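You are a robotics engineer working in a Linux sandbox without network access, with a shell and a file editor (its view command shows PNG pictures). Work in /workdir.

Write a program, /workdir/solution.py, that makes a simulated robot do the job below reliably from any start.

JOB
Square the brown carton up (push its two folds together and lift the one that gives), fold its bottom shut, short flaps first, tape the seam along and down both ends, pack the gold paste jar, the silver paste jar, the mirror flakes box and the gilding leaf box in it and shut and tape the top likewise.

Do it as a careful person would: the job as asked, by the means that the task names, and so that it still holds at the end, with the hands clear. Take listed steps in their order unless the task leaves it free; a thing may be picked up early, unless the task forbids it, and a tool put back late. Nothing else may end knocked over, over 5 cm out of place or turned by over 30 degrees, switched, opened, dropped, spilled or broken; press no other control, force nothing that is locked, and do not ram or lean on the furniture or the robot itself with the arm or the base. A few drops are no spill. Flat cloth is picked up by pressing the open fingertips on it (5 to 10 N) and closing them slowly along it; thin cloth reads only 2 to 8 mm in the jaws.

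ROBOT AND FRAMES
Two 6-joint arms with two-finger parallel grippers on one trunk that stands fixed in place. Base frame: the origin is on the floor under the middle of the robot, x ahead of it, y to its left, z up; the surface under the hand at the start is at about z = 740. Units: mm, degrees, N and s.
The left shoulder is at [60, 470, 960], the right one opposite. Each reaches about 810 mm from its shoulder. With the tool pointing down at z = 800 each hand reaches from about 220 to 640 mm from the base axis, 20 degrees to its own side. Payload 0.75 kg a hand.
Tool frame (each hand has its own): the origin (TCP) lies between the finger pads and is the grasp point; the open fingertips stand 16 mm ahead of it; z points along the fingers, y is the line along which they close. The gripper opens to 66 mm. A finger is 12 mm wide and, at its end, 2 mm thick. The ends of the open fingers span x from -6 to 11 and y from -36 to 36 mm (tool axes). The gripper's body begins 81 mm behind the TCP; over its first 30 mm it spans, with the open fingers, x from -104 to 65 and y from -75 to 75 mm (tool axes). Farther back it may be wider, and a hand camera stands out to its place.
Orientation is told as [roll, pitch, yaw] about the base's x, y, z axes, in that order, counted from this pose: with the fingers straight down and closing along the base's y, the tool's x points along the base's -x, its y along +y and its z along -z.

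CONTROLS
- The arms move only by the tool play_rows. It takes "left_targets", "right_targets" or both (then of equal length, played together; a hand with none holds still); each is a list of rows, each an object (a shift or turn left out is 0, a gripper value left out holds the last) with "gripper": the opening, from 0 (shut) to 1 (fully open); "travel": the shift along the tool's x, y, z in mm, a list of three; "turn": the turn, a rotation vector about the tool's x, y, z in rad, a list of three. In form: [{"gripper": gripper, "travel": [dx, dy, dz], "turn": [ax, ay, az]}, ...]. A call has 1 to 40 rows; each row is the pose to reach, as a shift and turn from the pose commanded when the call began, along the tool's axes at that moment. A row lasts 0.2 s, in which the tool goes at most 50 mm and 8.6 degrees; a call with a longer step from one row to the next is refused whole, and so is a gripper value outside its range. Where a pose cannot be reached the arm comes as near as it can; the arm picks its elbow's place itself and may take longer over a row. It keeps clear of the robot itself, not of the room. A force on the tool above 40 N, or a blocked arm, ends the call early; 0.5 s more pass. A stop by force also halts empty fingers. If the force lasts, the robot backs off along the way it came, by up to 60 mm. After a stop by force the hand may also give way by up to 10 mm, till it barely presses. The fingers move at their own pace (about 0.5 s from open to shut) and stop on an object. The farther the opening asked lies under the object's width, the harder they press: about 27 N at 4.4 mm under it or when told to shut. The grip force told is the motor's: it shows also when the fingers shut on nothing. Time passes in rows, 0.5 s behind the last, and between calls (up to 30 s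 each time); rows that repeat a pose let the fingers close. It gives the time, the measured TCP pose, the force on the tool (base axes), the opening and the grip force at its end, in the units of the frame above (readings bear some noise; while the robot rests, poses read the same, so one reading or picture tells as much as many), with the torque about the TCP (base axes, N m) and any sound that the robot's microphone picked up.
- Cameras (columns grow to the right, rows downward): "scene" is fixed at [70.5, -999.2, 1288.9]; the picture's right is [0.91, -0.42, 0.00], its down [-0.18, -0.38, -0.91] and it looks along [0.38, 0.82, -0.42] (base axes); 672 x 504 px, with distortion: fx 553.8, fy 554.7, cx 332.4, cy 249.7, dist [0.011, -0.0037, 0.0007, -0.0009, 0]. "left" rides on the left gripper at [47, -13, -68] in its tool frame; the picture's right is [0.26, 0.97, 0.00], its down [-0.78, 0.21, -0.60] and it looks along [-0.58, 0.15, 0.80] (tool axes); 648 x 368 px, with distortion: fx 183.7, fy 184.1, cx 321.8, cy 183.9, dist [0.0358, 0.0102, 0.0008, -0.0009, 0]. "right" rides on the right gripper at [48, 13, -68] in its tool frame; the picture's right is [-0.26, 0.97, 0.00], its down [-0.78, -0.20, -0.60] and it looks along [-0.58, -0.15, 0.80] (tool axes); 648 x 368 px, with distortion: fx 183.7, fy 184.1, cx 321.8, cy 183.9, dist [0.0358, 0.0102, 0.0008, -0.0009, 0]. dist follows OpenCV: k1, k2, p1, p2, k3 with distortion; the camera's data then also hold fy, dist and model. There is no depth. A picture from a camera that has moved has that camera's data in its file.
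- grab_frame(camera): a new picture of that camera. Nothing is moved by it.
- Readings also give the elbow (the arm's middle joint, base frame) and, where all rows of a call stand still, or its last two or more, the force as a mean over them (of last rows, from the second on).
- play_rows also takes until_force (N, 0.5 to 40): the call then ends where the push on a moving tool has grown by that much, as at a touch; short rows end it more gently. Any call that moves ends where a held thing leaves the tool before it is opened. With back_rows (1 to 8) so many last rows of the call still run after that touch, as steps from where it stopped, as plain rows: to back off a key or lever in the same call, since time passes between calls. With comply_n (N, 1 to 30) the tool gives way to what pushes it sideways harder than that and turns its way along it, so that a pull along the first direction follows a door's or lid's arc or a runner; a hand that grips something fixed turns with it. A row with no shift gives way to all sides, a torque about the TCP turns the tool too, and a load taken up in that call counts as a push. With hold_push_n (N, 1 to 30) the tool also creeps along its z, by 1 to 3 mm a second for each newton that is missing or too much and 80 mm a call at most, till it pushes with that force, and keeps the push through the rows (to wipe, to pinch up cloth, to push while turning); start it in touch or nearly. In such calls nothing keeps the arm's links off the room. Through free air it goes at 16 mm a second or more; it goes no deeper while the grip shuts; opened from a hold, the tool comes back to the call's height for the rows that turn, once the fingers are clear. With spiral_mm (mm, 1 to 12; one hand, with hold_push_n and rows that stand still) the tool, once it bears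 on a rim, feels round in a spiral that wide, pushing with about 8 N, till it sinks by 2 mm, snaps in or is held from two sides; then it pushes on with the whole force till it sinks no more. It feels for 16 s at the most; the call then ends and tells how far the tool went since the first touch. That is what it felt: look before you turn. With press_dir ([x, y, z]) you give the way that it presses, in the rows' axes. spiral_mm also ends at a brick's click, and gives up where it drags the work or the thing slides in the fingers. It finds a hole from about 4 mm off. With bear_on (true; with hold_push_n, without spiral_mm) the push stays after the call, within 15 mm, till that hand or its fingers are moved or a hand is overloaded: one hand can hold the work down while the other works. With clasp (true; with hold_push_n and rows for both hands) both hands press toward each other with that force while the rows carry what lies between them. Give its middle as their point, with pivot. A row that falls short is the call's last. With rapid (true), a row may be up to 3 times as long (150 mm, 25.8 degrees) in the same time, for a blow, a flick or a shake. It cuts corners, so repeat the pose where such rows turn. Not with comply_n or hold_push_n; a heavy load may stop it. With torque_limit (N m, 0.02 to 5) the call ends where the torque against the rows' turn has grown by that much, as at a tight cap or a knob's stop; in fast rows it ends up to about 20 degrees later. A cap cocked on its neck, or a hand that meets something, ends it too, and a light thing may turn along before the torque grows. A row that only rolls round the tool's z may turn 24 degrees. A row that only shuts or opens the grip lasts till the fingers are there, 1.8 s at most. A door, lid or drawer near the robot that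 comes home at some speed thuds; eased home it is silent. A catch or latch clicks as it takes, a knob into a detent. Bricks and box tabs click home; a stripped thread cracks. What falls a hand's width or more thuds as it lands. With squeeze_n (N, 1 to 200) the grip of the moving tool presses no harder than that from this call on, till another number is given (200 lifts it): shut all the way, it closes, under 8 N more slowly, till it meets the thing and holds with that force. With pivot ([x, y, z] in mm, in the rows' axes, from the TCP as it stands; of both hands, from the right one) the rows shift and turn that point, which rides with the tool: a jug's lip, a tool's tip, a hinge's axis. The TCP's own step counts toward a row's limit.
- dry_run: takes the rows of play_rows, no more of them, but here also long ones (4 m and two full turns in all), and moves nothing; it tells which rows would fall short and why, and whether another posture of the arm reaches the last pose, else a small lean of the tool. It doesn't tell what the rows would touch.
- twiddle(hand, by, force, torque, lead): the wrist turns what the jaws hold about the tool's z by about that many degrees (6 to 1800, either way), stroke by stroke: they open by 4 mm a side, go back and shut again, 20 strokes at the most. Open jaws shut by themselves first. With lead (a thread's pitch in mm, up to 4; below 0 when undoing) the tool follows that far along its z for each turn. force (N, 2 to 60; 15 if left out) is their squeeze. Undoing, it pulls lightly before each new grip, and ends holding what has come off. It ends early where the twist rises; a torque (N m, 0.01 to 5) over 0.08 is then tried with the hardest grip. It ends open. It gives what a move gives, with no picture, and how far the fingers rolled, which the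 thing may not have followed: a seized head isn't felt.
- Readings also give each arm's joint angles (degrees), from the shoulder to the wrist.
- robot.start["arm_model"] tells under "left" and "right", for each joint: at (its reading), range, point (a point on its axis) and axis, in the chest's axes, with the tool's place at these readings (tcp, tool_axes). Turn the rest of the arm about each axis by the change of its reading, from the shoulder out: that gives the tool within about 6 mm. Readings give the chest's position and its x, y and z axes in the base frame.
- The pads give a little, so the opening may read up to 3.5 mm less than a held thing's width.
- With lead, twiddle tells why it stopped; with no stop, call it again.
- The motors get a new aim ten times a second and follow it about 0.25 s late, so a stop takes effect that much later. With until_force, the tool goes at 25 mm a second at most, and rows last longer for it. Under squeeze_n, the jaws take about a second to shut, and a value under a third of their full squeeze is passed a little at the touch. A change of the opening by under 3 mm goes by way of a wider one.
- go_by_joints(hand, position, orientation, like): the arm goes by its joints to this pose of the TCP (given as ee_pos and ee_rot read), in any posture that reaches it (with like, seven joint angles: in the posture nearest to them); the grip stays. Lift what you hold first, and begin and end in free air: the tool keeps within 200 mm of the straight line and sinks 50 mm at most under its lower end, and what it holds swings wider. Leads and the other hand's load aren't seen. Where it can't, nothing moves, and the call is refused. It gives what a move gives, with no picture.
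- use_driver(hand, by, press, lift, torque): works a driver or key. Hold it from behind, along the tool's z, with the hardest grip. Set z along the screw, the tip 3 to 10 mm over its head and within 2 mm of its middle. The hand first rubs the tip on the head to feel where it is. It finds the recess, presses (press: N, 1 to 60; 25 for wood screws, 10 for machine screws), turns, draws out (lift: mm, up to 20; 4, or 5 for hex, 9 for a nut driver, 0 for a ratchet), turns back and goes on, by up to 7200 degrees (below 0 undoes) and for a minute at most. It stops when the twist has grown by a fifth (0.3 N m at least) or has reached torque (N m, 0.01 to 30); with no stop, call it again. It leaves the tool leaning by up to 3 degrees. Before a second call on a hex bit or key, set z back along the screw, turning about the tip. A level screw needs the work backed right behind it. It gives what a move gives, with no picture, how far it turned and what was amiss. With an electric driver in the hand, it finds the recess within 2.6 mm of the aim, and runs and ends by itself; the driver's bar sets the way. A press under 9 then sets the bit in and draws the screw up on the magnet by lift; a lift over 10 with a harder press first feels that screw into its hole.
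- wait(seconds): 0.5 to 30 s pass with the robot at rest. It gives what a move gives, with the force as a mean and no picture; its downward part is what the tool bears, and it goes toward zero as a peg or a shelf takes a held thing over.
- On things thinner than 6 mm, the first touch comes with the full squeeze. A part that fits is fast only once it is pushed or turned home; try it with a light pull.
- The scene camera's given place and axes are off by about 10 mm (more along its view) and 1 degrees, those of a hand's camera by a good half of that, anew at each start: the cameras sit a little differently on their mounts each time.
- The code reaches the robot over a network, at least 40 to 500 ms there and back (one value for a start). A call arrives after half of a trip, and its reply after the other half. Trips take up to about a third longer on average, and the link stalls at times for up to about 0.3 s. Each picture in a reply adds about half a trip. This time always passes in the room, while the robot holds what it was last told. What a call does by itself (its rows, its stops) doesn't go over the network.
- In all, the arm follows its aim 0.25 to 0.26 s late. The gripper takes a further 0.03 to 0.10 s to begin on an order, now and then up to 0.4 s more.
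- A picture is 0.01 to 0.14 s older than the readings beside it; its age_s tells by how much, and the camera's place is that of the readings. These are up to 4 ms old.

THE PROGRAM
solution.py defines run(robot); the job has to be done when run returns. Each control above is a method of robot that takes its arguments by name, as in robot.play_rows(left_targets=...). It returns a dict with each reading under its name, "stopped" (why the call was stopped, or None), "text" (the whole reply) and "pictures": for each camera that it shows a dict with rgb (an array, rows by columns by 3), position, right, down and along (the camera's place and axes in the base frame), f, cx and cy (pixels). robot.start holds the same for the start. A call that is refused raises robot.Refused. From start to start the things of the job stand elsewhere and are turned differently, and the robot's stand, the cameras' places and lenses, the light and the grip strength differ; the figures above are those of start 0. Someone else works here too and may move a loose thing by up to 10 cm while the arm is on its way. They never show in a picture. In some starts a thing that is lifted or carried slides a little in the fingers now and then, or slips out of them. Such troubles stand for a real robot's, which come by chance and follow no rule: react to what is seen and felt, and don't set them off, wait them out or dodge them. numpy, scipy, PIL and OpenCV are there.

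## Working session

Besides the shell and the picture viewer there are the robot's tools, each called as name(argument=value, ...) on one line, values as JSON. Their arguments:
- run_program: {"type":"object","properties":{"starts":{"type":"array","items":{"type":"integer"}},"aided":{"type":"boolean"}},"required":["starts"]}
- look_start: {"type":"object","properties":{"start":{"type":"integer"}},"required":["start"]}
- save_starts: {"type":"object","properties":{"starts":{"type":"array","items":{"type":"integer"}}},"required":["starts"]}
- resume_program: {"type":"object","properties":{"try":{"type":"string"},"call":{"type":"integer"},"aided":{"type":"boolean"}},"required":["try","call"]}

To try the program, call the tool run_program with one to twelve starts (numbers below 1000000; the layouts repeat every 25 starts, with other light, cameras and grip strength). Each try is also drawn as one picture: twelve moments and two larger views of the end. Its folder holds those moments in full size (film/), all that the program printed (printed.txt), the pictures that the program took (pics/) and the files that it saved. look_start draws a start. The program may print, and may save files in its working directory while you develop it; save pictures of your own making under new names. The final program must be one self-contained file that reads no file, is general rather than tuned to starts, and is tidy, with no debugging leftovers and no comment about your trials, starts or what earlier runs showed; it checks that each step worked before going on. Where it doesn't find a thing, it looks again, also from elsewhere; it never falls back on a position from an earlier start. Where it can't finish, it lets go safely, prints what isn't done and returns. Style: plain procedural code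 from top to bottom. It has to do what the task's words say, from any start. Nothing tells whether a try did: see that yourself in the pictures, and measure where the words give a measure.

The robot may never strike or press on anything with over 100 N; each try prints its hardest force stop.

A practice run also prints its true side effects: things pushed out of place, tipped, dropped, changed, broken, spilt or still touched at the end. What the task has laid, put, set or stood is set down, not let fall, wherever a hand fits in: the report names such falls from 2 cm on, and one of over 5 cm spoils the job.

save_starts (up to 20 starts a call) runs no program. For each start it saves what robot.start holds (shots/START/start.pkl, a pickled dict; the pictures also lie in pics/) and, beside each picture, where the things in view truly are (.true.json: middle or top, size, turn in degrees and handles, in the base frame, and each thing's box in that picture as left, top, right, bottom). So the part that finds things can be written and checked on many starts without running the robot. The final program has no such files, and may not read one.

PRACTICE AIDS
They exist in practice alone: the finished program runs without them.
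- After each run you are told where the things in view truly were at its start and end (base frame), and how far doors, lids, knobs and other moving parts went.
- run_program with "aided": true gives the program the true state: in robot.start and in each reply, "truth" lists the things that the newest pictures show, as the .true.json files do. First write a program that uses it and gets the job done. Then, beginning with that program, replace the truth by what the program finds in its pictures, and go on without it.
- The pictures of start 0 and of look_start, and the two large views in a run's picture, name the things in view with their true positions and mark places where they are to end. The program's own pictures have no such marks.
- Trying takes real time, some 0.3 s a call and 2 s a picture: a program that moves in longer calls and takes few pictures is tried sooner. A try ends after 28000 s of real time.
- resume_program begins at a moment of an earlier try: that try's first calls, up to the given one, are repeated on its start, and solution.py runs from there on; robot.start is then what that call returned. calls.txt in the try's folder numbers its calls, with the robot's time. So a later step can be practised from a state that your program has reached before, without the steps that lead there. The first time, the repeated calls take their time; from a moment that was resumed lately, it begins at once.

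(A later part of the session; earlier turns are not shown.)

```bash
cd /workdir/dev; cat main.py; cat mk2.sh; cat dbg2.py
```

```text
def get_clear():
    """After a mishap: stop pushing, lift the hands and put back what they hold."""
    for hand in BOTH:
        reach = [mm for mm in (70, 35, 10) if trace(hand, [away(aim(hand), mm)], S["aim"][hand])]
        with suppress(Trouble):
            move({hand: away(aim(hand), max(reach, default=0))}, mm=10, push={hand: 0 * Z})
    for hand in BOTH:
        if S["holds"][hand] == "gun":
            put_gun_back()
        elif S["holds"][hand]:
            _, name, at, pose = S["home"]
            if width(hand) > 25:
                travel({hand: away(pose, 70)})
                let_go(hand, pose)
                move({hand: away(pose, 65)})
            S["items"][name], S["holds"][hand], S["held"][hand] = at, None, NOTHING


def attempt(step):
    for k in range(6):
        try:
            if k:
                get_clear()
                if "stance" in S:
                    find_carton()
            return step()
        except (Trouble, S["robot"].Refused) as trouble:
            why = trouble
    return str(why)


def run(robot):
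    begin(robot)
    for hand in BOTH:
        resync(hand)
    for k, (_, step) in enumerate(STEPS):
        why = attempt(step)
        if why:
            print(f"Stopped: {why}. Not done: {', '.join(name for name, _ in STEPS[k:])}.")
            with suppress(Trouble, robot.Refused):
                get_clear()
            break
    with suppress(Trouble, robot.Refused):
        travel(REST, OPEN)
#!/bin/bash
# mk2.sh [LAST step] [RETRY] [resume run] [resume call] ; "final" builds the clean file
cd /workdir/dev; cat arm.py cam.py room.py see.py go.py items.py flat.py box.py main.py > ../solution.py
if [ "$1" != final ]; then
echo "LAST=${1:-99}; RETRY=${2:-0}; INSPECT=${3:-0}" >> ../solution.py; cat dbg2.py >> ../solution.py; fi
mkdir -p /tmp/mock; cd /tmp/mock; python3 -c "exec(open('/workdir/solution.py').read())" && python3 -m pyflakes /workdir/solution.py 2>/dev/null | head; wc -l /workdir/solution.py


import pickle, time, sys, traceback, copy
np.set_printoptions(precision=1, suppress=True, linewidth=250)
OUT=open('out.txt','w'); TR=open('trace.txt','w'); NC=[0]; STATES={}; TRUE={}; FITS=open('fits.pkl','wb')
I=lambda v:'['+' '.join('%d'%round(x) for x in v)+']'
def P(*a): print(*a,file=OUT,flush=True); print('>>',*a,file=TR,flush=True)
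def state(): return copy.deepcopy({k:v for k,v in S.items() if k not in('robot','last')})
def where():
    fs=[f for f in traceback.extract_stack() if f.name in TOP]; return '>'.join(f.name[:4] for f in fs[:-1])+''.join(f'>{f.name}:{f.lineno}' for f in fs[-1:])
TOP='drag survey take_item put_aside slide_flat raise_fold stand_up shut_flaps crease_short fold_short raise_long hold_short_and_fold_long take_gun put_gun_back tape_seam turn_over splay pack get_clear find_carton find bring_back lay_tape'.split()
def gauge(p,yaw=0):
    g=S.get('gauge',(0*Z,np.eye(3))); return np.r_[g[0]+g[1]@vec(*p),yaw+turn_of(g[1])[2]]
def cpose(T):
    a=None
    for n,f in(('left wall',0),('right wall',0),('back wall',1)):
        if n in T: a=180-T[n]['now'] if f else T[n]['now']
    if a is None: return
    c,s=cs(a); A=[];B=[]
    mid={'left':vec(-100-1.7*s,0,1.7*c),'right':vec(100+1.7*s,0,-1.7*c),'front':vec(-70*c,0,-70*s-1.7),'back':vec(70*c,0,70*s+1.7)}
    for w,m in mid.items():
        n='brown carton' if w=='front' else w+' wall'
        if n in T: A.append(m);B.append(T[n]['centre'])
        for e,k in(('top',1),('bottom',-1)):
            n=f'{w} {e} flap'
            if n in T: A.append(m+Y*k*(45.5 if w in('front','back') else 41.6)); B.append(T[n]['pivot'])
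    if len(A)<4: return
    A=np.array(A);B=np.array(B); R=Rot.align_vectors(B-B.mean(0),A-A.mean(0))[0].as_matrix()
    return B.mean(0)-R@A.mean(0),R,a
def ctrue():
    c=cpose(TRUE)
    if not c: return np.zeros(6)
    p,R,a=c; lie=abs(R[2,2])>.7
    g=gauge(p-lie*70*cs(a)[0]*R[:,0],np.degrees(np.arctan2(R[1,0],R[0,0])))
    return vec(g[0],g[1],g[3] if lie else wrap(g[3],180),a if lie or R[2,1]>0 else 180-a,p[2]-740,np.degrees(np.arccos(min(1,abs(R[2,2 if lie else 1])))))
def tstr():
    T=TRUE; s='C'+I(ctrue())
    for e in('bottom','top'): s+=' '+e[0].upper()+':'+','.join(f"{T[f'{w} {e} flap']['now']:.0f}" if f'{w} {e} flap' in T else '' for w in('left','right','front','back'))
    return s
def true_at(n):
    t=TRUE.get(n); return gauge(t['centre'],t['yaw'])[[0,1,3]] if t else np.full(3,9999)
def gstr():
    t=TRUE.get('red tape gun')
    if t is None: return ''
    G0=compose(tool('right'),GUN_HELD); c=gauge(t['centre'])[:3]; hd=gauge(t['handles'][0])[:3]
    def res(x):
        R=rot(x,1)@G0[1]; hz=np.abs(R[2])@vec(*t['size'])
        return np.r_[c+R@vec(-93,-17,0)-hd,1.5*(np.degrees(np.arccos(R[2,2]))-t['tilt']),hz-np.ptp(t['foot_top_z']),.02*x]
    G=c,rot(least_squares(res,np.zeros(3)).x,1)@G0[1]; d=compose(inverse(G0),G); o,F=rim(ctrue() if ctrue().any() else None)
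    return f" gun{I(d[0]+d[1]@GUN_GRIP-GUN_GRIP)}{I(turn_of(d[1]))} roller{I((G[0]+G[1]@ROLLER-o-BOARD*Z)@F)}"
def istr():
    o,F=rim(ctrue()); return ' '.join(f"{n[:3]}{I((gauge(TRUE[n]['centre'])[:3]-o)@F)}t{TRUE[n]['tilt']}" for n in ITEMS if n in TRUE and n not in S['items'])
class Spy:
    def __init__(s,r): s.r=r; s.start=r.start; s.Refused=r.Refused
    def __getattr__(s,n):
        def f(**k):
            x=getattr(s.r,n)(**k); NC[0]+=1
            if n!='grab_frame': TRUE.clear()
            TRUE.update({t['name'].replace('brown carton ', ''): t for t in x.get('truth',[])})
            if x.get('stopped'): P(f'#{NC[0]} STOPPED',where(),x['stopped'][:160])
            if x.get('heard') and x['heard'].replace('rip','').strip(', '): P(f'#{NC[0]} heard',where(),x['heard'])
            if n=='grab_frame': cv2.imwrite(f"s{NC[0]:03d}_{k['camera']}.jpg",x['pictures'][k['camera']]['rgb'][...,::-1])
            elif len(S['aim'])==2:
                S['last']=x; t=f"#{NC[0]} {x['time_s']:.0f}s {where()} "
                for h in SIDE:
                    if h+'_targets' in k or n=='wait': t+=f"{h[0].upper()}{I(tool(h)[0])}e{I(tool(h)[0]-aim(h)[0])}F{I(x[h+'_contact_force'])}w{width(h):.1f}{'g%d'%x[h+'_grasp_force'] if 'take_gun' in t else ''} q{true_joints(h)[2]:.0f} "
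                    if np.abs(true_joints(h)-S['aim'][h]).max()>12 and len(k.get(h+'_targets',[]))<40: P(f'#{NC[0]} JOINTS',where(),h,I(true_joints(h)),I(S['aim'][h]))
                print(t+tstr()+(gstr() if S['holds']['right']=='gun' else '')+' '+(istr() if 'pack' in t or 'take_item' in t or 'put_aside' in t else ''),x.get('heard') or '',file=TR,flush=True)
            return x
        return f
def spy(name,after):
    f=globals()[name]
    def g(*a,**k):
        r=f(*a,**k); after(r,*a,**k); return r
    globals()[name]=g
SAVED={}
def dump(kind,args,views,r,true):
    for v in views:
        if 'id' not in v: v['id']=len(SAVED); SAVED[v['id']]=1; pickle.dump(('view',{k:x for k,x in v.items() if k=='rgb' or not(isinstance(x,np.ndarray) and x.size>999) and k!='balls'}),FITS)
    st=state()
    for k in('room','clutter'):
        if k in st: st[k]=np.uint8(np.minimum(st[k],255))
    pickle.dump((kind,dict(args=args,views=[v['id'] for v in views],S=st,r=r,true=true,where=where(),n=NC[0],T=dict(TRUE))),FITS); FITS.flush()
def after_cal(r,views):
    t=ctrue(); R=rot(Z,r[0][2]-t[2])
    if t.any(): S['gauge']=(vec(*r[0][:2],0)-R@vec(*t[:2],0),R)
    P('calibrated',r[0]-t[:3],round(r[1],2)); dump('cal',(),views,r,t)
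def after_carton(r,stance,x,views,wide=1):
    t=ctrue(); P(f"  #{NC[0]} fit {where()} w{wide} {I(r[0])} sh{r[1]:.2f} err{r[0][:4]-t[:4] if t.any() else ''} {tstr()[tstr().index('B:'):] if len(x)>4 else ''}"); dump('carton',(stance,x,wide),views,r,t)
def after_item(r,name,at,views):
    if 'spot_item' in [f.name for f in traceback.extract_stack()]: return
    e=r[0]-true_at(name); e[2]=wrap(e[2],180)*('box' in name); P(f"  #{NC[0]} {name[:3]} {where()} {I(r[0])} moved{I(r[0]-at)} sh{r[1]:.2f} err{I(e)}"); dump('item',(name,at),views,r,true_at(name))
def after_gun(r,at,views): P(f"  #{NC[0]} gun {I(r[0])} moved{I(r[0]-at)} sh{r[1]:.2f} err{r[0]-true_at('red tape gun')}"); dump('gun',(at,),views,r,true_at('red tape gun'))
spy('calibrate',after_cal); spy('fit_carton',after_carton); spy('fit_item',after_item); spy('fit_gun',after_gun); spy('spot_item',lambda r,n,v:after_item(r,n,r[0],v))
spy('check_gun',lambda r,*c:P(f'  #{NC[0]} slid',I(S['roller']),gstr()))
def after_fit(r,shape,x0,sigma,views,*a):
    if 'check_gun' in shape.__qualname__ and not x0.any(): P(f'  #{NC[0]} slid fit',I(r[0]),round(r[1],2)); dump('held',(),views,r,gstr())
spy('fit',after_fit)
class Halt(BaseException): pass
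def traced(k,name,f):
    def g():
        STATES[NC[0]]=(k,state()); pickle.dump(STATES,open('states.pkl','wb')); P(f"== #{NC[0]} {S['last']['time_s']:.0f}s {name} {tstr()}",istr() if k>7 else '')
        if k>LAST: raise Halt
        try: f()
        except Exception as e:
            P('TROUBLE',repr(e),[(f.name,f.lineno) for f in traceback.extract_tb(e.__traceback__)][1:7])
            if not RETRY: raise Halt
            raise
    return name,g
STEPS=[traced(k,*s) for k,s in enumerate(STEPS)]
run0=run
def run(robot):
    global STEPS,resync,begin
    t=time.time()
    if robot.start['time_s']>1:
        import glob,re
        c=[(f,int(n)) for f in glob.glob('/workdir/runs/0[4-9]*/out.txt')+glob.glob('/workdir/runs/1*/out.txt') for n,s in re.findall(r'== #(\d+) (\d+)s',open(f).read()) if abs(int(s)-robot.start['time_s'])<3]
        c=[(pickle.load(open(f.replace('out.txt','states.pkl'),'rb'))[n],n,f) for f,n in sorted(c)]
        (k,st),NC[0],f=min(c,key=lambda c:sum(np.linalg.norm(fk(h,c[0][1]['aim'][h]-c[0][1]['offset'][h])[0]-robot.start[h+'_ee_pos']) for h in SIDE))
        P('resumed',f); STEPS=STEPS[k:]; r0=resync; n=[0]
        def begin(r): S.update(packed={},maybe=[],faint=[],point={h:0*Z for h in SIDE}); S.update(st,robot=r,last=r.start)
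        def resync(h):
            n[0]+=1
            if n[0]>2: r0(h)
    if 'experiment' in globals(): STEPS=[traced(0,'exp',experiment),traced(999,'end',None)]
    try: run0(Spy(robot))
    except Halt: print('halt')
    except Exception: P(traceback.format_exc()); print('EXC')
    if INSPECT and S['stance']!='lying' and not any(S['holds'].values()):
        o,F=rim(); travel(REST,OPEN)
        for u,w,hd in (150,-70,145),(-160,-30,10): travel({'right':(o+F@vec(u,w,25),slant(F,0,0,hd))}); cv2.imwrite(f'end{u}.png',look('right')[0]['rgb'][...,::-1])
    P('END',tstr(),istr() if len(S.get('at',()))>4 else '',"real",round(time.time()-t),"calls",NC[0],'sim',S['last']['time_s'])
```

```bash
cd /workdir/dev; cat items.py flat.py
```

```text
def zone(at, u0, u1, half):
    return block((vec(at[0], at[1], TABLE), rot(Z, at[2])), (u0 + u1) / 2 * X, ((u1 - u0) / 2, half, 1))


WORK_ZONE = [zone(WORK, -118, 118, 88), zone(WORK, -175, 190, 42)]
OPEN_CARTON = carton_boxes("upright", np.r_[WORK, 90, 0, 0, -55, -55])


def fits_in(hand, pose, boxes, gap=6):
    """Whether the open hand can come down to this pose and leave it again."""
    path = trace(hand, [pose, away(pose, 70)])
    return bool(path) and ease(path) > 2.5 and min(clearance(hand, path, boxes + [STAND]), clearance(hand, path, [TABLE_TOP], first=12)) > gap


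def grasp_pose(name, at, heading, lean, side):
    R = rot(Z, heading) @ rot(X, side) @ rot(Y, -lean) @ DOWN
    return tip(vec(at[0], at[1], TABLE + max(ITEMS[name][2] - 16, 4 + 0.58 * abs(side))), R)


def grasps(name, at, boxes, packing, gap=6):
    """The ways to take hold of an item, best first: hand, heading, lean and sideways lean."""
    ways = []
    for hand in (hand for hand in BOTH if stretch(hand, at) < 760):
        ahead = bearing(hand, at)
        headings = [(ahead + turn, 0) for turn in range(-140, 141, 20)] if "jar" in name else [
            (at[2] + turn + off, off) for turn in (0, 180) for off in (0, -14, 14)]
        for (heading, off), lean, side in product(headings, (10, 18, 28) if packing else (-15, 0, 10, 18, 28, 42), (0, -7, 7)):
            turn = abs(wrap(heading - ahead))
            cost = abs(lean - 15) + 3 * abs(side) + 3 * abs(off) + turn / 6 + max(turn - 80, 0) / 2 + stretch(hand, at) / 10
            ways.append((cost, hand, heading, lean, side))
    return (way[1:] for way in sorted(ways) if fits_in(way[1], grasp_pose(name, at, *way[2:]), boxes, gap))


def still_there(name, hand):
    before = S["items"][name]
    find_item(name, look(hand))
    return np.linalg.norm(S["items"][name][:2] - before[:2]) < 5


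def take_item(name, plan):
    """Pick an item up. plan gives the grasp, and whatever goes with it, for where the item is."""
    for _ in range(6):
        way, rest = plan()
        hand, before = way[0], S["items"][name]
        travel({OTHER[hand]: REST[OTHER[hand]], hand: away(grasp_pose(name, before, *way[1:]), 65)}, {hand: 1})
        find_item(name, look(hand))
        at = S["items"][name]
        turn = wrap(at[2] - before[2], 180) * ("box" in name)
        pose = grasp_pose(name, at, way[1] + turn, *way[2:])
        if steps(aim(hand), away(pose, 65), 10, 8) > 1 or not trace(hand, [pose]):
            continue
        move({hand: away(pose, 32)}, mm=15)
        settle(hand, within=2.5)
        if still_there(name, hand) and steps(aim(hand), pose, 35, 1) < 1:
            move({hand: pose}, mm=10)
            if tool(hand)[0][2] - pose[0][2] < 8 and -9 < jaws(hand, 0) - ITEMS[name][1] < 6:
                break
            jaws(hand, 1)
            move({hand: away(pose, 65)}, mm=20)
            find_item(name, [])
    else:
        raise Trouble(f"I didn't get hold of the {name}")
    S["holds"][hand], S["held"][hand] = name, np.array([(3.5, 0, 16, ITEMS[name][0] / 2 + 2)])
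    S["home"] = hand, name, S["items"].pop(name), pose
    move({hand: away(pose, 70)}, mm=20)
    return hand, rest


def plan_drag(name):
    """A hand, and its poses with the fingertips on the item, that draw the item to where it can be grasped. They press far
    enough behind its leading edge for it not to tip."""
    at, size, boxes = S["items"][name], ITEMS[name], things(name)
    hands = sorted(BOTH, key=lambda hand: stretch(hand, at))
    for packing, far, turn, hand in product((True, False), (70, 110, 150, 200), sorted(range(-160, 161, 20), key=abs), hands):
        way = -vec(*cs(bearing(hand, at) + turn), 0)
        places = np.linspace(at, at + far * way, 9)
        rims = np.array([item_points(name, place) for place in places])
        gaps = np.min([plan_gap(rims, on_table(boxes)), lookup(S["clutter"], cell_of(rims)), lookup(S["room"], cell_of(rims))], (0, 2))
        if gaps[1:].min() < min(gaps[0], 8) - 1 or not all(any(grasps(name, place, boxes, packing)) for place in places[-2:]):
            continue
        edge = size[0] / 2 if "jar" in name else 0.5 / np.max(np.abs(way @ rot(Z, at[2])) / size)
        lead = min(edge - 1.1 * size[2], 7 * ramp(stretch(hand, at), 735, 760))
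        points = places * (1, 1, 0) + lead * way + (TABLE + size[2]) * Z
        leans = np.interp(stretch(hand, points), [450, 600, 700, 765], [0, 14, 39, 58])
        for side, more, heading in product((0, -15, 15), (0, 12, -12, 25), (0, 30, -30, 70, -70)):
            poses = [tip(p, slant(rot(Z, bearing(hand, p)), side, -lean - more, heading), (8, 0, 16)) for p, lean in zip(points, leans)]
            path = trace(hand, [up(poses[0], 40), *poses, up(poses[-1], 40)])
            if path and ease(path) > 1 and clearance(hand, path, boxes + [STAND, TABLE_TOP], 10) > 4:
                return hand, poses, places[-1]
    raise Trouble(f"I can't get at the {name}")


def drag(name):
    hand, poses, to = plan_drag(name)
    travel({OTHER[hand]: REST[OTHER[hand]], hand: up(poses[0], 40)}, {hand: 1})
    if still_there(name, hand) and steps(aim(hand), poses[0], 43, 1) < 1:
        move({hand: up(poses[0], 10)}, mm=8, grip={hand: 0.15})
        move({hand: poses[0]}, mm=3, push={hand: -7 * Z})
        play({hand: solve(hand, [between(a, b, t) for a, b in zip(poses, poses[1:]) for t in (0.33, 0.67, 1)])})
        move({hand: up(poses[-1], 15)}, mm=5, push={hand: 0 * Z})
        move({hand: up(poses[-1], 50)}, grip={hand: 1})
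        S["items"][name] = to
        find_item(name, look(hand))


def bring_in_reach(name):
    for _ in range(4):
        if not any(grasps(name, S["items"][name], things(name), False)):
            drag(name)


def let_go(hand, pose):
    """Lower the held item to this pose and open the fingers."""
    name = S["holds"][hand]
    if width(hand) < 25:
        raise Trouble(f"the {name} has slipped from the fingers")
    move({hand: pose}, mm=5)
    jaws(hand, (ITEMS[name][1] + 13) / 66)
    S["holds"][hand], S["held"][hand] = None, NOTHING


def parking(name, now, later):
    """The cheapest grasp and free place to put an item aside: outside the zones needed now and, if it can be, later."""
    at, boxes, found = S["items"][name], things(name), []
    for hand in BOTH:
        way = next((way for way in grasps(name, at, boxes, False) if way[0] == hand), None)
        cells = GRID[::2, ::2][stretch(hand, GRID[::2, ::2]) < 665]
        spots = np.vstack([np.c_[cells[:, :2], bearing(hand, cells.T) + turn] for turn in (0, -25, 25, -50, 50)])
        half = 20 * ("box" in name) * np.c_[np.transpose(cs(spots[:, 2])), 0 * spots[:, 2]]
        ends = np.stack([spots - half, spots + half])
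        free = ((lookup(S["room"], cell_of(ends)) > 28) & (lookup(S["clutter"], cell_of(ends)) > 65) & (plan_gap(ends, now) > 42)
                & (plan_gap(ends, boxes) > 46) & (plan_gap(ends, gun_boxes(gun_on_table(S["gun"]))) > 100)).all(0)
        cost = (np.linalg.norm(spots[:, :2] - at[:2], axis=1) + 2000 * (plan_gap(ends, later) < 42).any(0)
                + 3 * np.maximum(np.abs(stretch(hand, spots) - 450) - 120, 0) + 2 * np.abs(spots[:, 2] - bearing(hand, spots.T)))
        order = np.flatnonzero(free & bool(way))[np.argsort(cost[free & bool(way)])]
        for k in np.r_[order[:300], order[300::20]]:
            spot = spots[k]
            if fits_in(hand, grasp_pose(name, spot, spot[2], *way[2:]), boxes, 10) and (
                    cost[k] > 2000 or fits_in(hand, grasp_pose(name, spot, spot[2], 24, 0), OPEN_CARTON, 15)):
                found.append((cost[k] + 4 * way[2] + 6 * abs(way[3]), way, spot))
                break
    return min(found, key=lambda f: f[0], default=None)


def put_aside(name, now, later):
    def plan():
        bring_in_reach(name)
        found = parking(name, now, later)
        if not found:
            raise Trouble(f"there is no room to put the {name} aside")
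        _, way, to = found
        return way, (to, grasp_pose(name, to, to[2], *way[2:]))
    hand, (to, pose) = take_item(name, plan)
    travel({hand: away(pose, 70)})
    move({hand: away(pose, 18)}, mm=20)
    settle(hand, within=3)
    let_go(hand, pose)
    S["items"][name] = to
    move({hand: away(pose, 65)}, mm=20)
    find_item(name, look(hand))


def in_the_way(zones):
    return [name for name, at in S["items"].items() if plan_gap(np.vstack([item_points(name, at), at]), zones).min() < 4]


def make_room(now, later):
    """Move the items out of the zones needed now. Those that will be in the way later, or hard to pack, go too if there is
    a place where they can stay; the ones farthest from the right hand have the least choice and go first."""
    for _ in range(9):
        urgent = in_the_way(now)
        awkward = [n for n, at in S["items"].items() if n in in_the_way(later) or not any(grasps(n, at, OPEN_CARTON, True, 12))]
        for name in sorted(set(urgent + awkward), key=lambda n: -stretch("right", S["items"][n])):
            found = parking(name, now, later)
            if found and (name in urgent or found[0] < 2000):
                break
        else:
            if not urgent:
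                return
            name = urgent[0]
        put_aside(name, now, later)
    if in_the_way(now):
        raise Trouble("I can't make room on the table")


def on_flat(at, u, v, z):
    return vec(at[0], at[1], TABLE) + rot(Z, at[2]) @ vec(u, v, z)


def at_fold(hand, at, u, z):
    """A fingertip set like a chisel against the flat's fold; the right jaws stay a little open to take the fold between them."""
    c, s = cs(55)
    R = rot(Z, at[2]) @ frame(vec(-SIDE[hand] * c, 0, -s), SIDE[hand] * Z)
    return tip(on_flat(at, u, 0, z), R, (3.5, -2 if hand == "left" else 7.2, 16))


def on_arc(at, angle, radius=140):
    return at_fold("right", at, 100 + radius * cs(angle)[0], BOARD + radius * cs(angle)[1])


def stand_up_path(at):
    """Poses of the right hand that pinches the squared carton's upper bottom flap and stands it at the work place."""
    start = compose(lying(*at), (vec(70 * cs(at[3])[0], -73, -102), np.eye(3)))[0]
    end, poses = on_flat(WORK, 0, -71.7, 219), []
    for t in np.linspace(0, 1, 31):
        k = ramp(t, 0.12, 0.88)
        pitch = 18 + 72 * ramp(t, 0.12, 0.7)
        c, s = cs(pitch)
        p = start + (end - start) * k - 40 * np.sin(np.pi * k) * Y
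        p[2] = TABLE + np.interp(t, [0, 0.12, 0.88, 1], [-51, 42, 42, 0]) + 219 * s + 146 * c
        poses.append((p, rot(Z, at[2] + (WORK[2] - 180 - at[2]) * k) @ frame(vec(0, c, -s), -vec(0, s, c))))
    return poses


def squaring_zone(at):
    return [zone(at, -145, 250, 125), zone(at, -240, 380, 42)]


def flat_gap(at):
    """How far the flat carton lying here is from the tape gun and the other things that have to stay put."""
    rim = np.array([on_flat(at, u, v, 0) for u in np.linspace(-100, 241, 9) for v in np.linspace(-117, 117, 7 if u in (-100, 241) else 2)])
    return min(lookup(S["clutter"], cell_of(rim)).min(), plan_gap(rim, gun_boxes(gun_on_table(S["gun"]))).min())


def can_square(at, spare):
    """Whether the flat can be squared and stood up where it lies, with this much to spare."""
    feet = np.array([on_flat(at, u, v, 0) for u in (-115, 255) for v in (-40, 40)])
    if lookup(S["room"], cell_of(feet)).min() < 10 + spare:
        return False
    moves = [("left", [at_fold("left", at, u, z) for u, z in ((-95, 2), (-150, 70), (-220, 170))]),
             ("right", [on_arc(at, a, 150 - a / 14) for a in range(0, 141, 20)]), ("right", stand_up_path(np.r_[at[:3], 87]))]
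    for hand, poses in moves:
        path = trace(hand, poses)
        if not path or ease(path) < 4 + spare / 3 or clearance(hand, path[:4], gun_boxes(gun_on_table(S["gun"])) + [STAND], 10) < 4 + spare:
            return False
    return True


def slide(start, end, lag):
    """The flat's places on its way from start to end, turning about its middle once it has gone a share lag of the way."""
    a, b, turn = on_flat(start, 70, 0, 0), on_flat(end, 70, 0, 0), np.clip(wrap(end[2] - start[2]), -125, 125)
    places = []
    for t in np.linspace(0, 1, 9):
        yaw = start[2] + turn * ramp(t, lag, 1)
        places.append(np.r_[(a + (b - a) * ramp(t, 0, 1 - lag))[:2] - 70 * vec(*cs(yaw)), yaw])
    return places


def pressing(hand, places, u, v):
    """Poses of the shut fingers that press on this spot of the flat all along its way, or None."""
    points = np.array([on_flat(at, u, v, 9) for at in places])
    lean = np.interp(stretch(hand, points).max(), [300, 520, 600, 700], [0, 15, 20, 46])
    poses = [tip(p, slant(rot(Z, bearing(hand, points[4])), 0, -lean, 0)) for p in points]
    path = trace(hand, [up(poses[0], 60)] + poses + [up(poses[-1], 60)])
    if path and ease(path) > 3 and lookup(S["room"], cell_of(points)).min() > 20 and clearance(hand, path[1::2], [STAND], 0) > 15:
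        return poses, path


def pressing_both(places):
    """The best pair of such poses for both hands, or None."""
    spots = [(u, v) for u in (-70, -20, 20, 70, 120, 170, 210) for v in (-85, 0, 85)]
    ways = {h: {s: way for s in spots for way in [pressing(h, places, *s)] if way} for h in BOTH}
    pairs = [(min(ease(a[1]), ease(b[1]), 15) + min(np.hypot(i[0] - j[0], i[1] - j[1]), 240) / 15 - abs(i[1] + j[1]) / 40, a, b)
             for i, a in ways["left"].items() for j, b in ways["right"].items() if np.hypot(i[0] - j[0], i[1] - j[1]) > 140]
    pairs.sort(key=lambda pair: -pair[0])
    return next(({"left": a[0], "right": b[0]} for _, a, b in pairs if arm_gap({"left": a[1], "right": b[1]}, 0) > 20), None)


def plan_slide(stuck):
    """The shortest slide toward a place where the flat can be squared. Turning it takes both hands; where the left
    can't reach it yet, the right brings it over without turning it."""
    def clear(places):
        return min(map(flat_gap, places)) > min(flat_gap(at), 18) - give
    at = S["at"][:3]
    ends = [vec(x, y, yaw) for x in range(370, 480, 20) for y in range(-200, 81, 20) for yaw in (-104, -90, -78)]
    ends.sort(key=lambda e: np.linalg.norm(e[:2] - at[:2]) + 2 * abs(wrap(e[2] - at[2]))
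              + sum(1000 if name in stuck else 100 for name in in_the_way(squaring_zone(e))))
    for give in 3, 12, 25:
        for end in (e for e in ends if can_square(e, 12)):
            for places in slide(at, end, 0), slide(at, end, 0.5):
                poses = clear(places) and pressing_both(places)
                if poses:
                    return places, poses
            over = slide(at, places[4], 0)
            way = clear(places) and pressing("right", over, 98, 0)
            if way and (can_square(over[-1], 12) or pressing_both(slide(over[-1], end, 0))):
                return over, {"right": way[0]}
    raise Trouble("there is no room to square the carton")


def slide_flat(places, poses):
    make_room([zone(at, -110, 250, 125) for at in places], squaring_zone(places[-1]) + WORK_ZONE)
    before, high = S["at"], 55 + 140 * cs(S["at"][3])[1]
    approach_carton(lambda: {**REST, **{h: up(p[0], high) for h, p in poses.items()}}, {h: 0 for h in poses})
    if not same_place(before, S["at"]):
        return
    move({h: up(p[0], 10) for h, p in poses.items()}, mm=15)
    move({h: p[0] for h, p in poses.items()}, mm=3, push={h: -8 * Z for h in poses})
    n = int(max(steps(a, b, 10, 4) for p in poses.values() for a, b in zip(p, p[1:]))) + 1
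    play({h: solve(h, [between(a, b, (i + 1) / n) for a, b in zip(p, p[1:]) for i in range(n)]) for h, p in poses.items()})
    set_carton("lying", np.r_[places[-1], 2.2])
    move({h: up(p[-1], 15) for h, p in poses.items()}, mm=6, push={h: 0 * Z for h in poses})
    move({h: up(p[-1], high) for h, p in poses.items()})


def raise_fold():
    """Push the two folds together, lift the right one over in an arc until the creases give, and ease it back."""
    def tips(left, right):
        return {"left": at_fold("left", at, *left), "right": at_fold("right", at, *right)}

    def arc(a, b, push, left=()):
        play({"right": solve("right", [on_arc(at, t) for t in np.linspace(a, b, abs(b - a) // 3 + 2)[1:]]),
              "left": solve("left", [at_fold("left", at, *spot) for spot in left]) or [S["aim"]["left"]]}, push=push)
    wall = int(S["at"][3])
    approach_carton(lambda: {"left": at_fold("left", S["at"], -112, 70), "right": up(on_arc(S["at"], wall - 4, 155), 65)},
                    {"left": 0, "right": 0.16 if wall < 15 else 0.4})
    at = S["at"][:3]
    u = rot(Z, at[2])[:, 0]
    move({"left": at_fold("left", at, -108, 8), "right": at_fold("right", at, 247, 14) if wall < 15 else tip(*on_arc(at, wall), (0, 0, 20))}, mm=12)
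    settle(*BOTH)
    move({"left": at_fold("left", at, -107, 0)}, mm=2, push={"left": -3 * Z})
    low = tool("left")[0][2] - aim("left")[0][2]
    if wall < 15:
        move(tips((-107, low), (246, 8.5)), mm=2, push={"left": 0 * Z, "right": -2 * Z})
        move(tips((-96, low), (246, 8.5)), mm=3, push={"left": 2 * u})
        at = at + 5 * u
        for force, z in (10, 8.5), (18, 9), (24, 22):
            move(tips((-100, low), (240, z)), mm=1.5, push={"left": force * u - 3 * Z, "right": -force * u - 2 * (z < 9) * Z})
    else:
        move({"left": at_fold("left", at, -102, low), "right": on_arc(at, wall - 1)}, mm=4, push={"left": 2 * u, "right": -2 * (u + Z)})
        hold(BOTH, 3, {"right": 0.16}, {"left": 9 * u - 3 * Z, "right": 12 * unit(on_flat(at, 60, 0, 3) - aim("right")[0])})
    for a, b, force in (8, 20, 18), (20, 70, 12):
        across = force * unit(on_flat(at, -100, 0, 3) - on_arc(at, b)[0])
        if wall < b:
            arc(max(a, wall), b, {"right": across, "left": -(across @ u) * u - 3 * Z})
    arc(max(70, wall), 81, {"right": -4 * u - 15 * Z, "left": 0 * Z})
    arc(81, 110, {"right": -10 * Z}, np.linspace((-100, 0), (-220, 170), 9)[1:])
    arc(110, 136, {"right": u - 8 * Z})
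    hold(["right"], 10)
    arc(136, 105, {"right": -5 * Z})
    arc(105, 86, {"right": -2 * Z})
    set_carton("lying", np.r_[at + 5 * u, 87])
    move({"right": on_arc(at, 75, 185)}, mm=7, push={"right": 0 * Z})


def square_up():
    for k in range(7):
        if k:
            find_carton()
        if abs(S["at"][3] - 90) < 12:
            return
        needed, handy = squaring_zone(S["at"]), can_square(S["at"], 0)
        stuck = [name for name in in_the_way(needed) if handy and not parking(name, needed, [])]
        if stuck or not handy:
            slide_flat(*plan_slide(stuck))
        else:
            make_room(needed, WORK_ZONE)
            raise_fold()
    raise Trouble("the carton won't stay square")


def stand_up():
    def before():
        return tip(*stand_up_path(S["at"])[0], (0, 0, 48))
    if S["stance"] != "lying":
        return
    make_room(WORK_ZONE, [])
    approach_carton(lambda: {"left": REST["left"], "right": up(before(), 50)}, {"right": 0.9})
    poses, wall = stand_up_path(S["at"]), S["at"][3]
    move({"right": before()}, mm=20)
    move({"right": poses[0]}, mm=10)
    if not 1 < jaws("right", 0) < 9:
        jaws("right", 0.9)
        move({"right": before()})
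        raise Trouble("I didn't get hold of the carton's flap")
    S["holds"]["right"] = "carton"
    try:
        play({"right": solve("right", [between(a, b, t) for a, b in zip(poses, poses[1:]) for t in (0.5, 1)])})
    finally:
        p, R = aim("right")
        grip = np.r_[p[:2], wrap(np.degrees(np.arctan2(R[1, 0], R[0, 0])) + 140) - 140]
        set_carton("on its flaps", np.r_[on_flat(grip, 0, -71.7, 0)[:2], grip[2] + 180, wall, 0, 0, 0, 0])
        S["maybe"] = [("lying", np.r_[on_flat(grip, 0, v, 0)[:2], grip[2], wall]) for v in (100, 20, -60, -140)]
        S["holds"]["right"] = None
        jaws("right", 0.7)
    move({"right": up(poses[-1], 60)})
    find_carton()
    if S["stance"] == "lying":
        raise Trouble("the carton didn't stay standing")
```

```bash
cd /workdir/dev; grep -v JOINTS ../runs/060_start128/out.txt | cut -c1-200 | head -150
```

```text
== #2 3s look the table over C[456 -247 -28 2 6 0] B:0,-0,0,0 T:0,,0,0 
calibrated [ 1.7 -4.8 -0.6] 0.95
  #27 gun [500 -567 21] moved[-5 8 9] sh0.53 err[ 0.2 -0.1  1.4]
  #27 gol >survey:933 [373 -48 13] moved[0 0 0] sh0.67 err[-3 3 0]
  #27 mir >survey:933 [454 -38 90] moved[0 0 0] sh0.72 err[-2 4 0]
  #27 gil >survey:933 [463 130 341] moved[0 0 0] sh0.82 err[-6 7 0]
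  #27 sil >survey:933 [568 -44 -15] moved[0 0 0] sh0.79 err[-1 7 0]
== #27 48s square the carton up C[458 -252 -28 2 6 0] B:0,-0,0,0 T:0,,0,0 
  #29 gil slid>put_>take>find:945 [460 129 341] moved[-3 0 0] sh0.90 err[-9 7 0]
  #31 gil slid>put_>take>find:945 [460 129 341] moved[0 0 0] sh0.93 err[-8 7 1]
  #40 gil slid>put_>find:945 [482 151 -37] moved[2 1 0] sh0.91 err[-8 7 0]
  #42 sil slid>put_>take>find:945 [569 -50 -14] moved[1 -6 1] sh0.93 err[-1 1 0]
  #44 sil slid>put_>take>find:945 [569 -50 -16] moved[0 0 -2] sh0.72 err[0 2 0]
  #53 sil slid>put_>find:945 [591 -129 27] moved[1 1 -6] sh0.86 err[0 2 0]
  #55 mir slid>put_>take>find:945 [452 -35 90] moved[-3 3 0] sh0.83 err[-5 7 -1]
  #57 mir slid>put_>take>find:945 [452 -35 90] moved[0 1 0] sh0.86 err[-5 8 0]
  #66 mir slid>put_>find:945 [560 200 -28] moved[0 0 0] sh0.90 err[-8 7 0]
  #68 gol slid>put_>take>find:945 [371 -45 13] moved[-2 3 0] sh0.93 err[-5 6 0]
  #70 gol slid>put_>take>find:945 [371 -45 14] moved[0 0 1] sh0.88 err[-5 6 0]
  #79 gol slid>put_>find:945 [353 162 -53] moved[3 2 -6] sh0.74 err[-7 7 0]
  #83 fit >slide_flat:1316 w1 [457 -250 -28 2] sh0.84 err[-0.2  1.5 -0.1  0.1] 
  #92 fit >find_carton:995 w1 [350 -208 -20 2] sh0.89 err[ 0.   0.3  0.4 -0.4] 
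  #96 fit >slide_flat:1316 w1 [349 -206 -21 2] sh0.82 err[-0.4  2.3  0.1 -0.1] 
  #105 fit >find_carton:995 w1 [412 -161 -91 2] sh0.75 err[-0.9  0.3 -0.5  0.3] 
  #109 fit >raise_fold:1337 w1 [413 -162 -90 2] sh0.74 err[ 0.1 -0.8 -0.3  0.2] 
  #133 fit >find_carton:995 w1 [402 -166 -93 88] sh0.10 err[ -16.1 -166.3    1.1   47.7] 
  #133 fit >find_carton:995 w3 [347 -168 -94 90] sh0.16 err[ -71.1 -167.8   -0.3   49.4] 
  #133 fit >find_carton:995 w3 [411 -110 -95 2] sh0.09 err[  -7.8 -110.3   -1.6  -38.1] 
  #133 fit >find_carton:995 w3 [347 -168 -94 90] sh0.16 err[ -71.1 -167.8   -0.3   49.4] 
  #133 fit >find_carton:995 w3 [416 -55 -93 65] sh0.25 err[ -2.5 -55.4   0.4  24.5] 
  #133 fit >find_carton:995 w3 [412 -78 -96 42] sh0.16 err[ -6.8 -78.4  -2.9   1.6] 
  #133 fit >find_carton:995 w8 [362 -53 -95 92] sh0.47 err[-56.4 -52.5  -1.   51.5] 
  #137 fit >find_carton:995 w1 [402 -161 -90 92] sh0.07 err[ -16.9 -161.2    3.9   52. ] 
  #137 fit >find_carton:995 w3 [341 -125 -90 82] sh0.23 err[ -77.4 -124.5    3.7   41.5] 
  #137 fit >find_carton:995 w3 [467 -103 -101 2] sh0.08 err[  48.1 -103.3   -7.1  -37.8] 
  #137 fit >find_carton:995 w3 [341 -125 -90 82] sh0.23 err[ -77.4 -124.5    3.7   41.5] 
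  #137 fit >find_carton:995 w3 [417 -2 -94 41] sh0.52 err[-1.2 -1.8 -0.1  0.5] 
  #137 fit >find_carton:995 w3 [421 -67 -90 33] sh0.15 err[  2.2 -67.1   3.2  -7.4] 
  #137 fit >find_carton:995 w8 [344 -66 -95 96] sh0.47 err[-74.7 -66.3  -0.9  55.6] 
  #141 fit >find_carton:995 w1 [392 -161 -98 88] sh0.11 err[ -26.3 -161.2   -4.1   47.4] 
  #141 fit >find_carton:995 w3 [376 -164 -98 89] sh0.12 err[ -42.2 -163.9   -4.5   48.6] 
  #141 fit >find_carton:995 w3 [467 -79 -92 2] sh0.14 err[ 48.9 -79.2   1.3 -37.8] 
  #141 fit >find_carton:995 w3 [376 -164 -98 89] sh0.12 err[ -42.2 -163.9   -4.5   48.6] 
  #141 fit >find_carton:995 w3 [371 -126 -93 76] sh0.25 err[ -47.8 -125.7    0.7   36.2] 
  #141 fit >find_carton:995 w3 [414 7 -90 38] sh0.49 err[-4.8  7.3  3.7 -1.9] 
  #141 fit >find_carton:995 w8 [365 -4 -86 81] sh0.35 err[-53.7  -3.5   8.1  40.3] 
TROUBLE Trouble("the carton isn't as it should be") [('square_up', 1371), ('find_carton', 1002)]
  #147 fit >find_carton:995 w1 [404 -166 -91 89] sh0.08 err[ -14.1 -165.6    3.    48.4] 
  #147 fit >find_carton:995 w3 [351 -155 -92 84] sh0.18 err[ -67.8 -155.2    1.8   43.3] 
  #147 fit >find_carton:995 w3 [410 -111 -95 2] sh0.08 err[  -8.2 -110.8   -1.8  -38. ] 
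  #147 fit >find_carton:995 w3 [351 -155 -92 84] sh0.18 err[ -67.8 -155.2    1.8   43.3] 
  #147 fit >find_carton:995 w3 [417 -56 -93 65] sh0.24 err[ -2.  -55.8   0.5  24.2] 
  #147 fit >find_carton:995 w3 [411 -78 -97 42] sh0.16 err[ -7.  -78.4  -3.2   1.7] 
  #147 fit >find_carton:995 w8 [362 -53 -94 92] sh0.50 err[-56.5 -53.2  -0.5  51.7] 
  #151 fit >find_carton:995 w1 [398 -157 -93 92] sh0.07 err[ -20.9 -156.5    1.    51.8] 
  #151 fit >find_carton:995 w3 [340 -121 -90 81] sh0.24 err[ -78.1 -120.7    3.3   40.6] 
  #151 fit >find_carton:995 w3 [466 -103 -101 2] sh0.07 err[  48.  -102.9   -6.9  -37.9] 
  #151 fit >find_carton:995 w3 [340 -121 -90 81] sh0.24 err[ -78.1 -120.7    3.3   40.6] 
  #151 fit >find_carton:995 w3 [416 3 -92 40] sh0.59 err[-2.8  3.3  1.2 -0.7] 
  #151 fit >find_carton:995 w3 [420 -94 -87 31] sh0.12 err[  2.  -94.2   6.3  -9.1] 
  #151 fit >find_carton:995 w8 [344 -67 -94 96] sh0.49 err[-74.2 -67.3  -0.5  55.8] 
== #151 305s square the carton up C[418 0 -94 40 49 0] B:0,-0,0,0 T:-0,0,1,0 
  #153 gil slid>put_>take>find:945 [483 158 -32] moved[1 7 5] sh0.88 err[-8 7 0]
  #155 gil slid>put_>take>find:945 [483 158 -32] moved[-1 0 0] sh0.88 err[-8 7 0]
  #164 gil slid>put_>find:945 [450 201 -35] moved[0 1 0] sh0.87 err[-8 7 0]
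  #168 fit >slide_flat:1316 w1 [413 8 -93 43] sh0.50 err[-5.5  8.   0.3  2.6] 
  #178 fit >find_carton:995 w1 [416 -87 -83 9] sh0.78 err[ 0.6 -0.3 -0.1 -0.5] 
  #180 gol put_>take>find:945 [353 162 -57] moved[0 0 -3] sh0.74 err[-7 6 0]
  #183 gol put_>take>find:945 [353 162 -53] moved[0 0 4] sh0.65 err[-7 7 0]
  #192 gol put_>find:945 [353 192 -70] moved[3 2 -1] sh0.72 err[-6 7 0]
  #196 fit >raise_fold:1337 w1 [415 -87 -83 9] sh0.74 err[-0.2 -0.5 -0.4  0. ] 
  #218 fit >find_carton:995 w1 [412 -86 -86 81] sh0.14 err[   3.5 -124.5    0.4   36.2] 
  #218 fit >find_carton:995 w3 [412 -21 -87 80] sh0.20 err[  4.3 -59.5  -0.6  35.1] 
  #218 fit >find_carton:995 w3 [411 -18 -89 2] sh0.16 err[  2.9 -56.5  -2.  -42.6] 
  #218 fit >find_carton:995 w3 [412 -21 -87 80] sh0.20 err[  4.3 -59.5  -0.6  35.1] 
  #218 fit >find_carton:995 w3 [373 -23 -87 68] sh0.36 err[-35.4 -61.4   0.   23. ] 
  #218 fit >find_carton:995 w3 [411 -19 -89 45] sh0.16 err[  3.  -57.4  -2.3   0.7] 
  #218 fit >find_carton:995 w8 [367 -23 -86 95] sh0.48 err[-41.3 -61.3   1.   50.7] 
  #222 fit >find_carton:995 w1 [429 -78 -86 83] sh0.10 err[  21.1 -116.6    0.3   37.8] 
  #222 fit >find_carton:995 w3 [356 -34 -86 76] sh0.34 err[-51.9 -72.9   0.1  31.5] 
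  #222 fit >find_carton:995 w3 [403 0 -76 2] sh0.08 err[ -5.1 -38.2  10.9 -42.6] 
  #222 fit >find_carton:995 w3 [356 -34 -86 76] sh0.34 err[-51.9 -72.9   0.1  31.5] 
  #222 fit >find_carton:995 w3 [404 46 -86 42] sh0.62 err[-3.9  7.2  0.6 -2.3] 
  #222 fit >find_carton:995 w3 [409 44 -88 42] sh0.56 err[ 1.2  5.1 -1.1 -3.1] 
  #222 fit >find_carton:995 w8 [348 -34 -90 98] sh0.40 err[-60.2 -72.7  -3.3  53.4] 
TROUBLE Trouble('there is no room to put the gilding leaf box aside') [('square_up', 1377), ('slide_flat', 1314), ('make_room', 1203), ('put_aside', 1175), ('take_item', 1065), ('plan', 1172)]
  #228 fit >find_carton:995 w1 [408 44 -86 43] sh0.68 err[-0.4  4.9  0.4 -1.8] 
  #228 fit >find_carton:995 w3 [407 41 -88 44] sh0.64 err[-1.4  2.7 -1.7 -0.4] 
  #228 fit >find_carton:995 w3 [408 48 -87 2] sh0.19 err[ -0.6   9.5  -0.1 -42.7] 
  #228 fit >find_carton:995 w3 [366 47 -89 72] sh0.51 err[-42.3   8.6  -2.1  26.9] 
  #228 fit >find_carton:995 w3 [367 46 -86 67] sh0.45 err[-40.8   7.5   0.2  22.2] 
  #228 fit >find_carton:995 w3 [407 42 -88 44] sh0.60 err[-1.4  3.4 -1.7 -0.6] 
  #228 fit >find_carton:995 w8 [407 41 -88 45] sh0.63 err[-1.4  2.2 -1.7 -0.2] 
== #228 455s square the carton up C[408 39 -87 45 53 0] B:0,-0,1,0 T:-1,-0,,0 
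TROUBLE Trouble('there is no room to put the gilding leaf box aside') [('square_up', 1377), ('slide_flat', 1314), ('make_room', 1203), ('put_aside', 1175), ('take_item', 1065), ('plan', 1172)]
  #234 fit >find_carton:995 w1 [407 40 -88 45] sh0.56 err[-0.8  1.5 -1.5  0.1] 
  #234 fit >find_carton:995 w3 [407 40 -88 45] sh0.55 err[-0.9  1.2 -1.5  0.2] 
  #234 fit >find_carton:995 w3 [408 49 -87 2] sh0.20 err[ -0.4  10.   -0.6 -43. ] 
  #234 fit >find_carton:995 w3 [366 47 -89 72] sh0.44 err[-41.7   8.5  -2.   26.9] 
  #234 fit >find_carton:995 w3 [368 46 -87 67] sh0.44 err[-40.3   7.5  -0.1  22.7] 
  #234 fit >find_carton:995 w3 [407 40 -88 45] sh0.57 err[-0.8  1.6 -1.4  0.1] 
  #234 fit >find_carton:995 w8 [407 40 -88 45] sh0.58 err[-0.9  1.6 -1.5  0.1] 
== #234 468s square the carton up C[408 39 -87 45 53 0] B:0,-0,1,0 T:-1,-0,,0 
TROUBLE Trouble('there is no room to put the gilding leaf box aside') [('square_up', 1377), ('slide_flat', 1314), ('make_room', 1203), ('put_aside', 1175), ('take_item', 1065), ('plan', 1172)]
  #240 fit >find_carton:995 w1 [407 40 -88 45] sh0.62 err[-0.8  1.1 -1.7  0.2] 
  #240 fit >find_carton:995 w3 [407 40 -88 45] sh0.64 err[-0.9  1.3 -1.7  0.1] 
  #240 fit >find_carton:995 w3 [408 49 -87 2] sh0.19 err[ -0.2   9.9  -0.3 -42.7] 
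  #240 fit >find_carton:995 w3 [367 47 -88 71] sh0.50 err[-41.3   8.1  -1.8  26.2] 
  #240 fit >find_carton:995 w3 [368 46 -87 67] sh0.44 err[-39.8   7.8  -0.4  22.6] 
  #240 fit >find_carton:995 w3 [407 40 -88 45] sh0.62 err[-0.9  1.3 -1.7  0.1] 
  #240 fit >find_carton:995 w8 [407 40 -88 45] sh0.63 err[-0.9  1.1 -1.7  0.2] 
== #240 484s square the carton up C[408 39 -87 45 53 0] B:0,-0,1,0 T:-1,-0,,0 
  #244 fit >slide_flat:1316 w1 [403 46 -85 44] sh0.57 err[-5.   7.7  1.2 -1.2] 
  #253 fit >find_carton:995 w1 [399 -55 -83 9] sh0.61 err[ 0.6  0.8  0.  -2.5] 
  #253 fit >find_carton:995 w3 [399 -55 -83 10] sh0.74 err[ 0.5  0.6  0.1 -1.4] 
  #255 gol put_>take>find:945 [352 192 -77] moved[-1 0 -7] sh0.72 err[-7 7 0]
  #259 gol put_>take>find:945 [352 192 -79] moved[0 0 -2] sh0.70 err[-7 7 0]
  #268 gol put_>find:945 [543 130 -93] moved[3 0 -8] sh0.86 err[-5 7 0]
  #272 fit >raise_fold:1337 w1 [397 -56 -83 12] sh0.71 err[-0.9 -0.8 -0.5  0.1] 
#289 heard >raise_fold:1362 thud
  #295 fit >find_carton:995 w1 [358 -76 -82 81] sh0.28 err[ -34.1 -121.     1.4   34.2] 
  #295 fit >find_carton:995 w3 [361 -17 -86 75] sh0.42 err[-30.9 -61.2  -3.3  28.4] 
  #295 fit >find_carton:995 w3 [390 -26 -83 2] sh0.17 err[ -1.9 -70.6   0.1 -44.8] 
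  #295 fit >find_carton:995 w3 [361 -17 -86 75] sh0.42 err[-30.9 -61.2  -3.3  28.4] 
  #295 fit >find_carton:995 w3 [373 18 -82 58] sh0.40 err[-19.2 -26.2   1.1  10.9] 
  #295 fit >find_carton:995 w3 [391 51 -83 44] sh0.60 err[-1.3  6.3  0.2 -2.8] 
  #295 fit >find_carton:995 w8 [361 -21 -83 98] sh0.46 err[-31.2 -65.5   0.   50.9] 
  #297 gil slid>put_>take>find:945 [439 227 -43] moved[-11 26 -8] sh0.85 err[-8 8 0]
  #299 gil slid>put_>take>find:945 [439 227 -43] moved[0 0 0] sh0.83 err[-8 8 0]
  #301 gil slid>put_>take>find:945 [439 227 -43] moved[0 0 0] sh0.88 err[-8 8 0]
  #310 gil slid>put_>find:945 [348 199 8] moved[-2 -1 0] sh0.89 err[-9 6 0]
  #314 fit >slide_flat:1316 w1 [387 44 -83 48] sh0.44 err[-5.  -0.  -0.1  0.5] 
  #324 fit >find_carton:995 w1 [406 -26 -79 9] sh0.61 err[ 0.1  1.2  0.2 -2.2] 
  #324 fit >find_carton:995 w3 [406 -26 -79 10] sh0.79 err[-0.1  1.   0.3 -1.1] 
  #328 fit >slide_flat:1316 w1 [405 -18 -79 10] sh0.83 err[-0.7  8.8  0.1 -1.2] 
  #338 fit >find_carton:995 w1 [409 -78 -78 10] sh0.84 err[ 0.1  0.8  0.3 -1.1] 
  #342 fit >raise_fold:1337 w1 [408 -79 -78 11] sh0.68 err[-0.6 -0.1 -0.3 -0.1] 
#356 heard >raise_fold:1359 thud
  #365 fit >find_carton:995 w1 [414 -68 -78 79] sh0.16 err[  32.6 -119.6    0.4   51.8] 
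  #365 fit >find_carton:995 w3 [349 -66 -78 80] sh0.24 err[ -32.5 -117.9   -0.2   53.2] 
  #365 fit >find_carton:995 w3 [450 -78 -79 2] sh0.11 err[  68.8 -129.7   -0.8  -24.8] 
  #365 fit >find_carton:995 w3 [349 -66 -78 80] sh0.24 err[ -32.5 -117.9   -0.2   53.2] 
  #365 fit >find_carton:995 w3 [352 -13 -78 57] sh0.41 err[-29.5 -64.3  -0.2  30.3] 
  #365 fit >find_carton:995 w3 [395 13 -83 28] sh0.21 err[ 13.6 -38.5  -5.2   0.7] 
  #365 fit >find_carton:995 w8 [317 -73 -78 80] sh0.33 err[ -64.1 -124.6   -0.3   52.6] 
  #369 fit >find_carton:995 w1 [410 -57 -78 81] sh0.24 err[  28.8 -108.2    0.3   53.7] 
  #369 fit >find_carton:995 w3 [357 -65 -80 82] sh0.31 err[ -24.4 -116.3   -2.4   55. ] 
  #369 fit >find_carton:995 w3 [432 23 -79 1] sh0.18 err[ 51.1 -28.9  -1.  -25.7] 
  #369 fit >find_carton:995 w3 [357 -65 -80 82] sh0.31 err[ -24.4 -116.3   -2.4   55. ] 
  #369 fit >find_carton:995 w3 [399 -27 -78 68] sh0.17 err[ 18.  -78.8   0.   41.3] 
```

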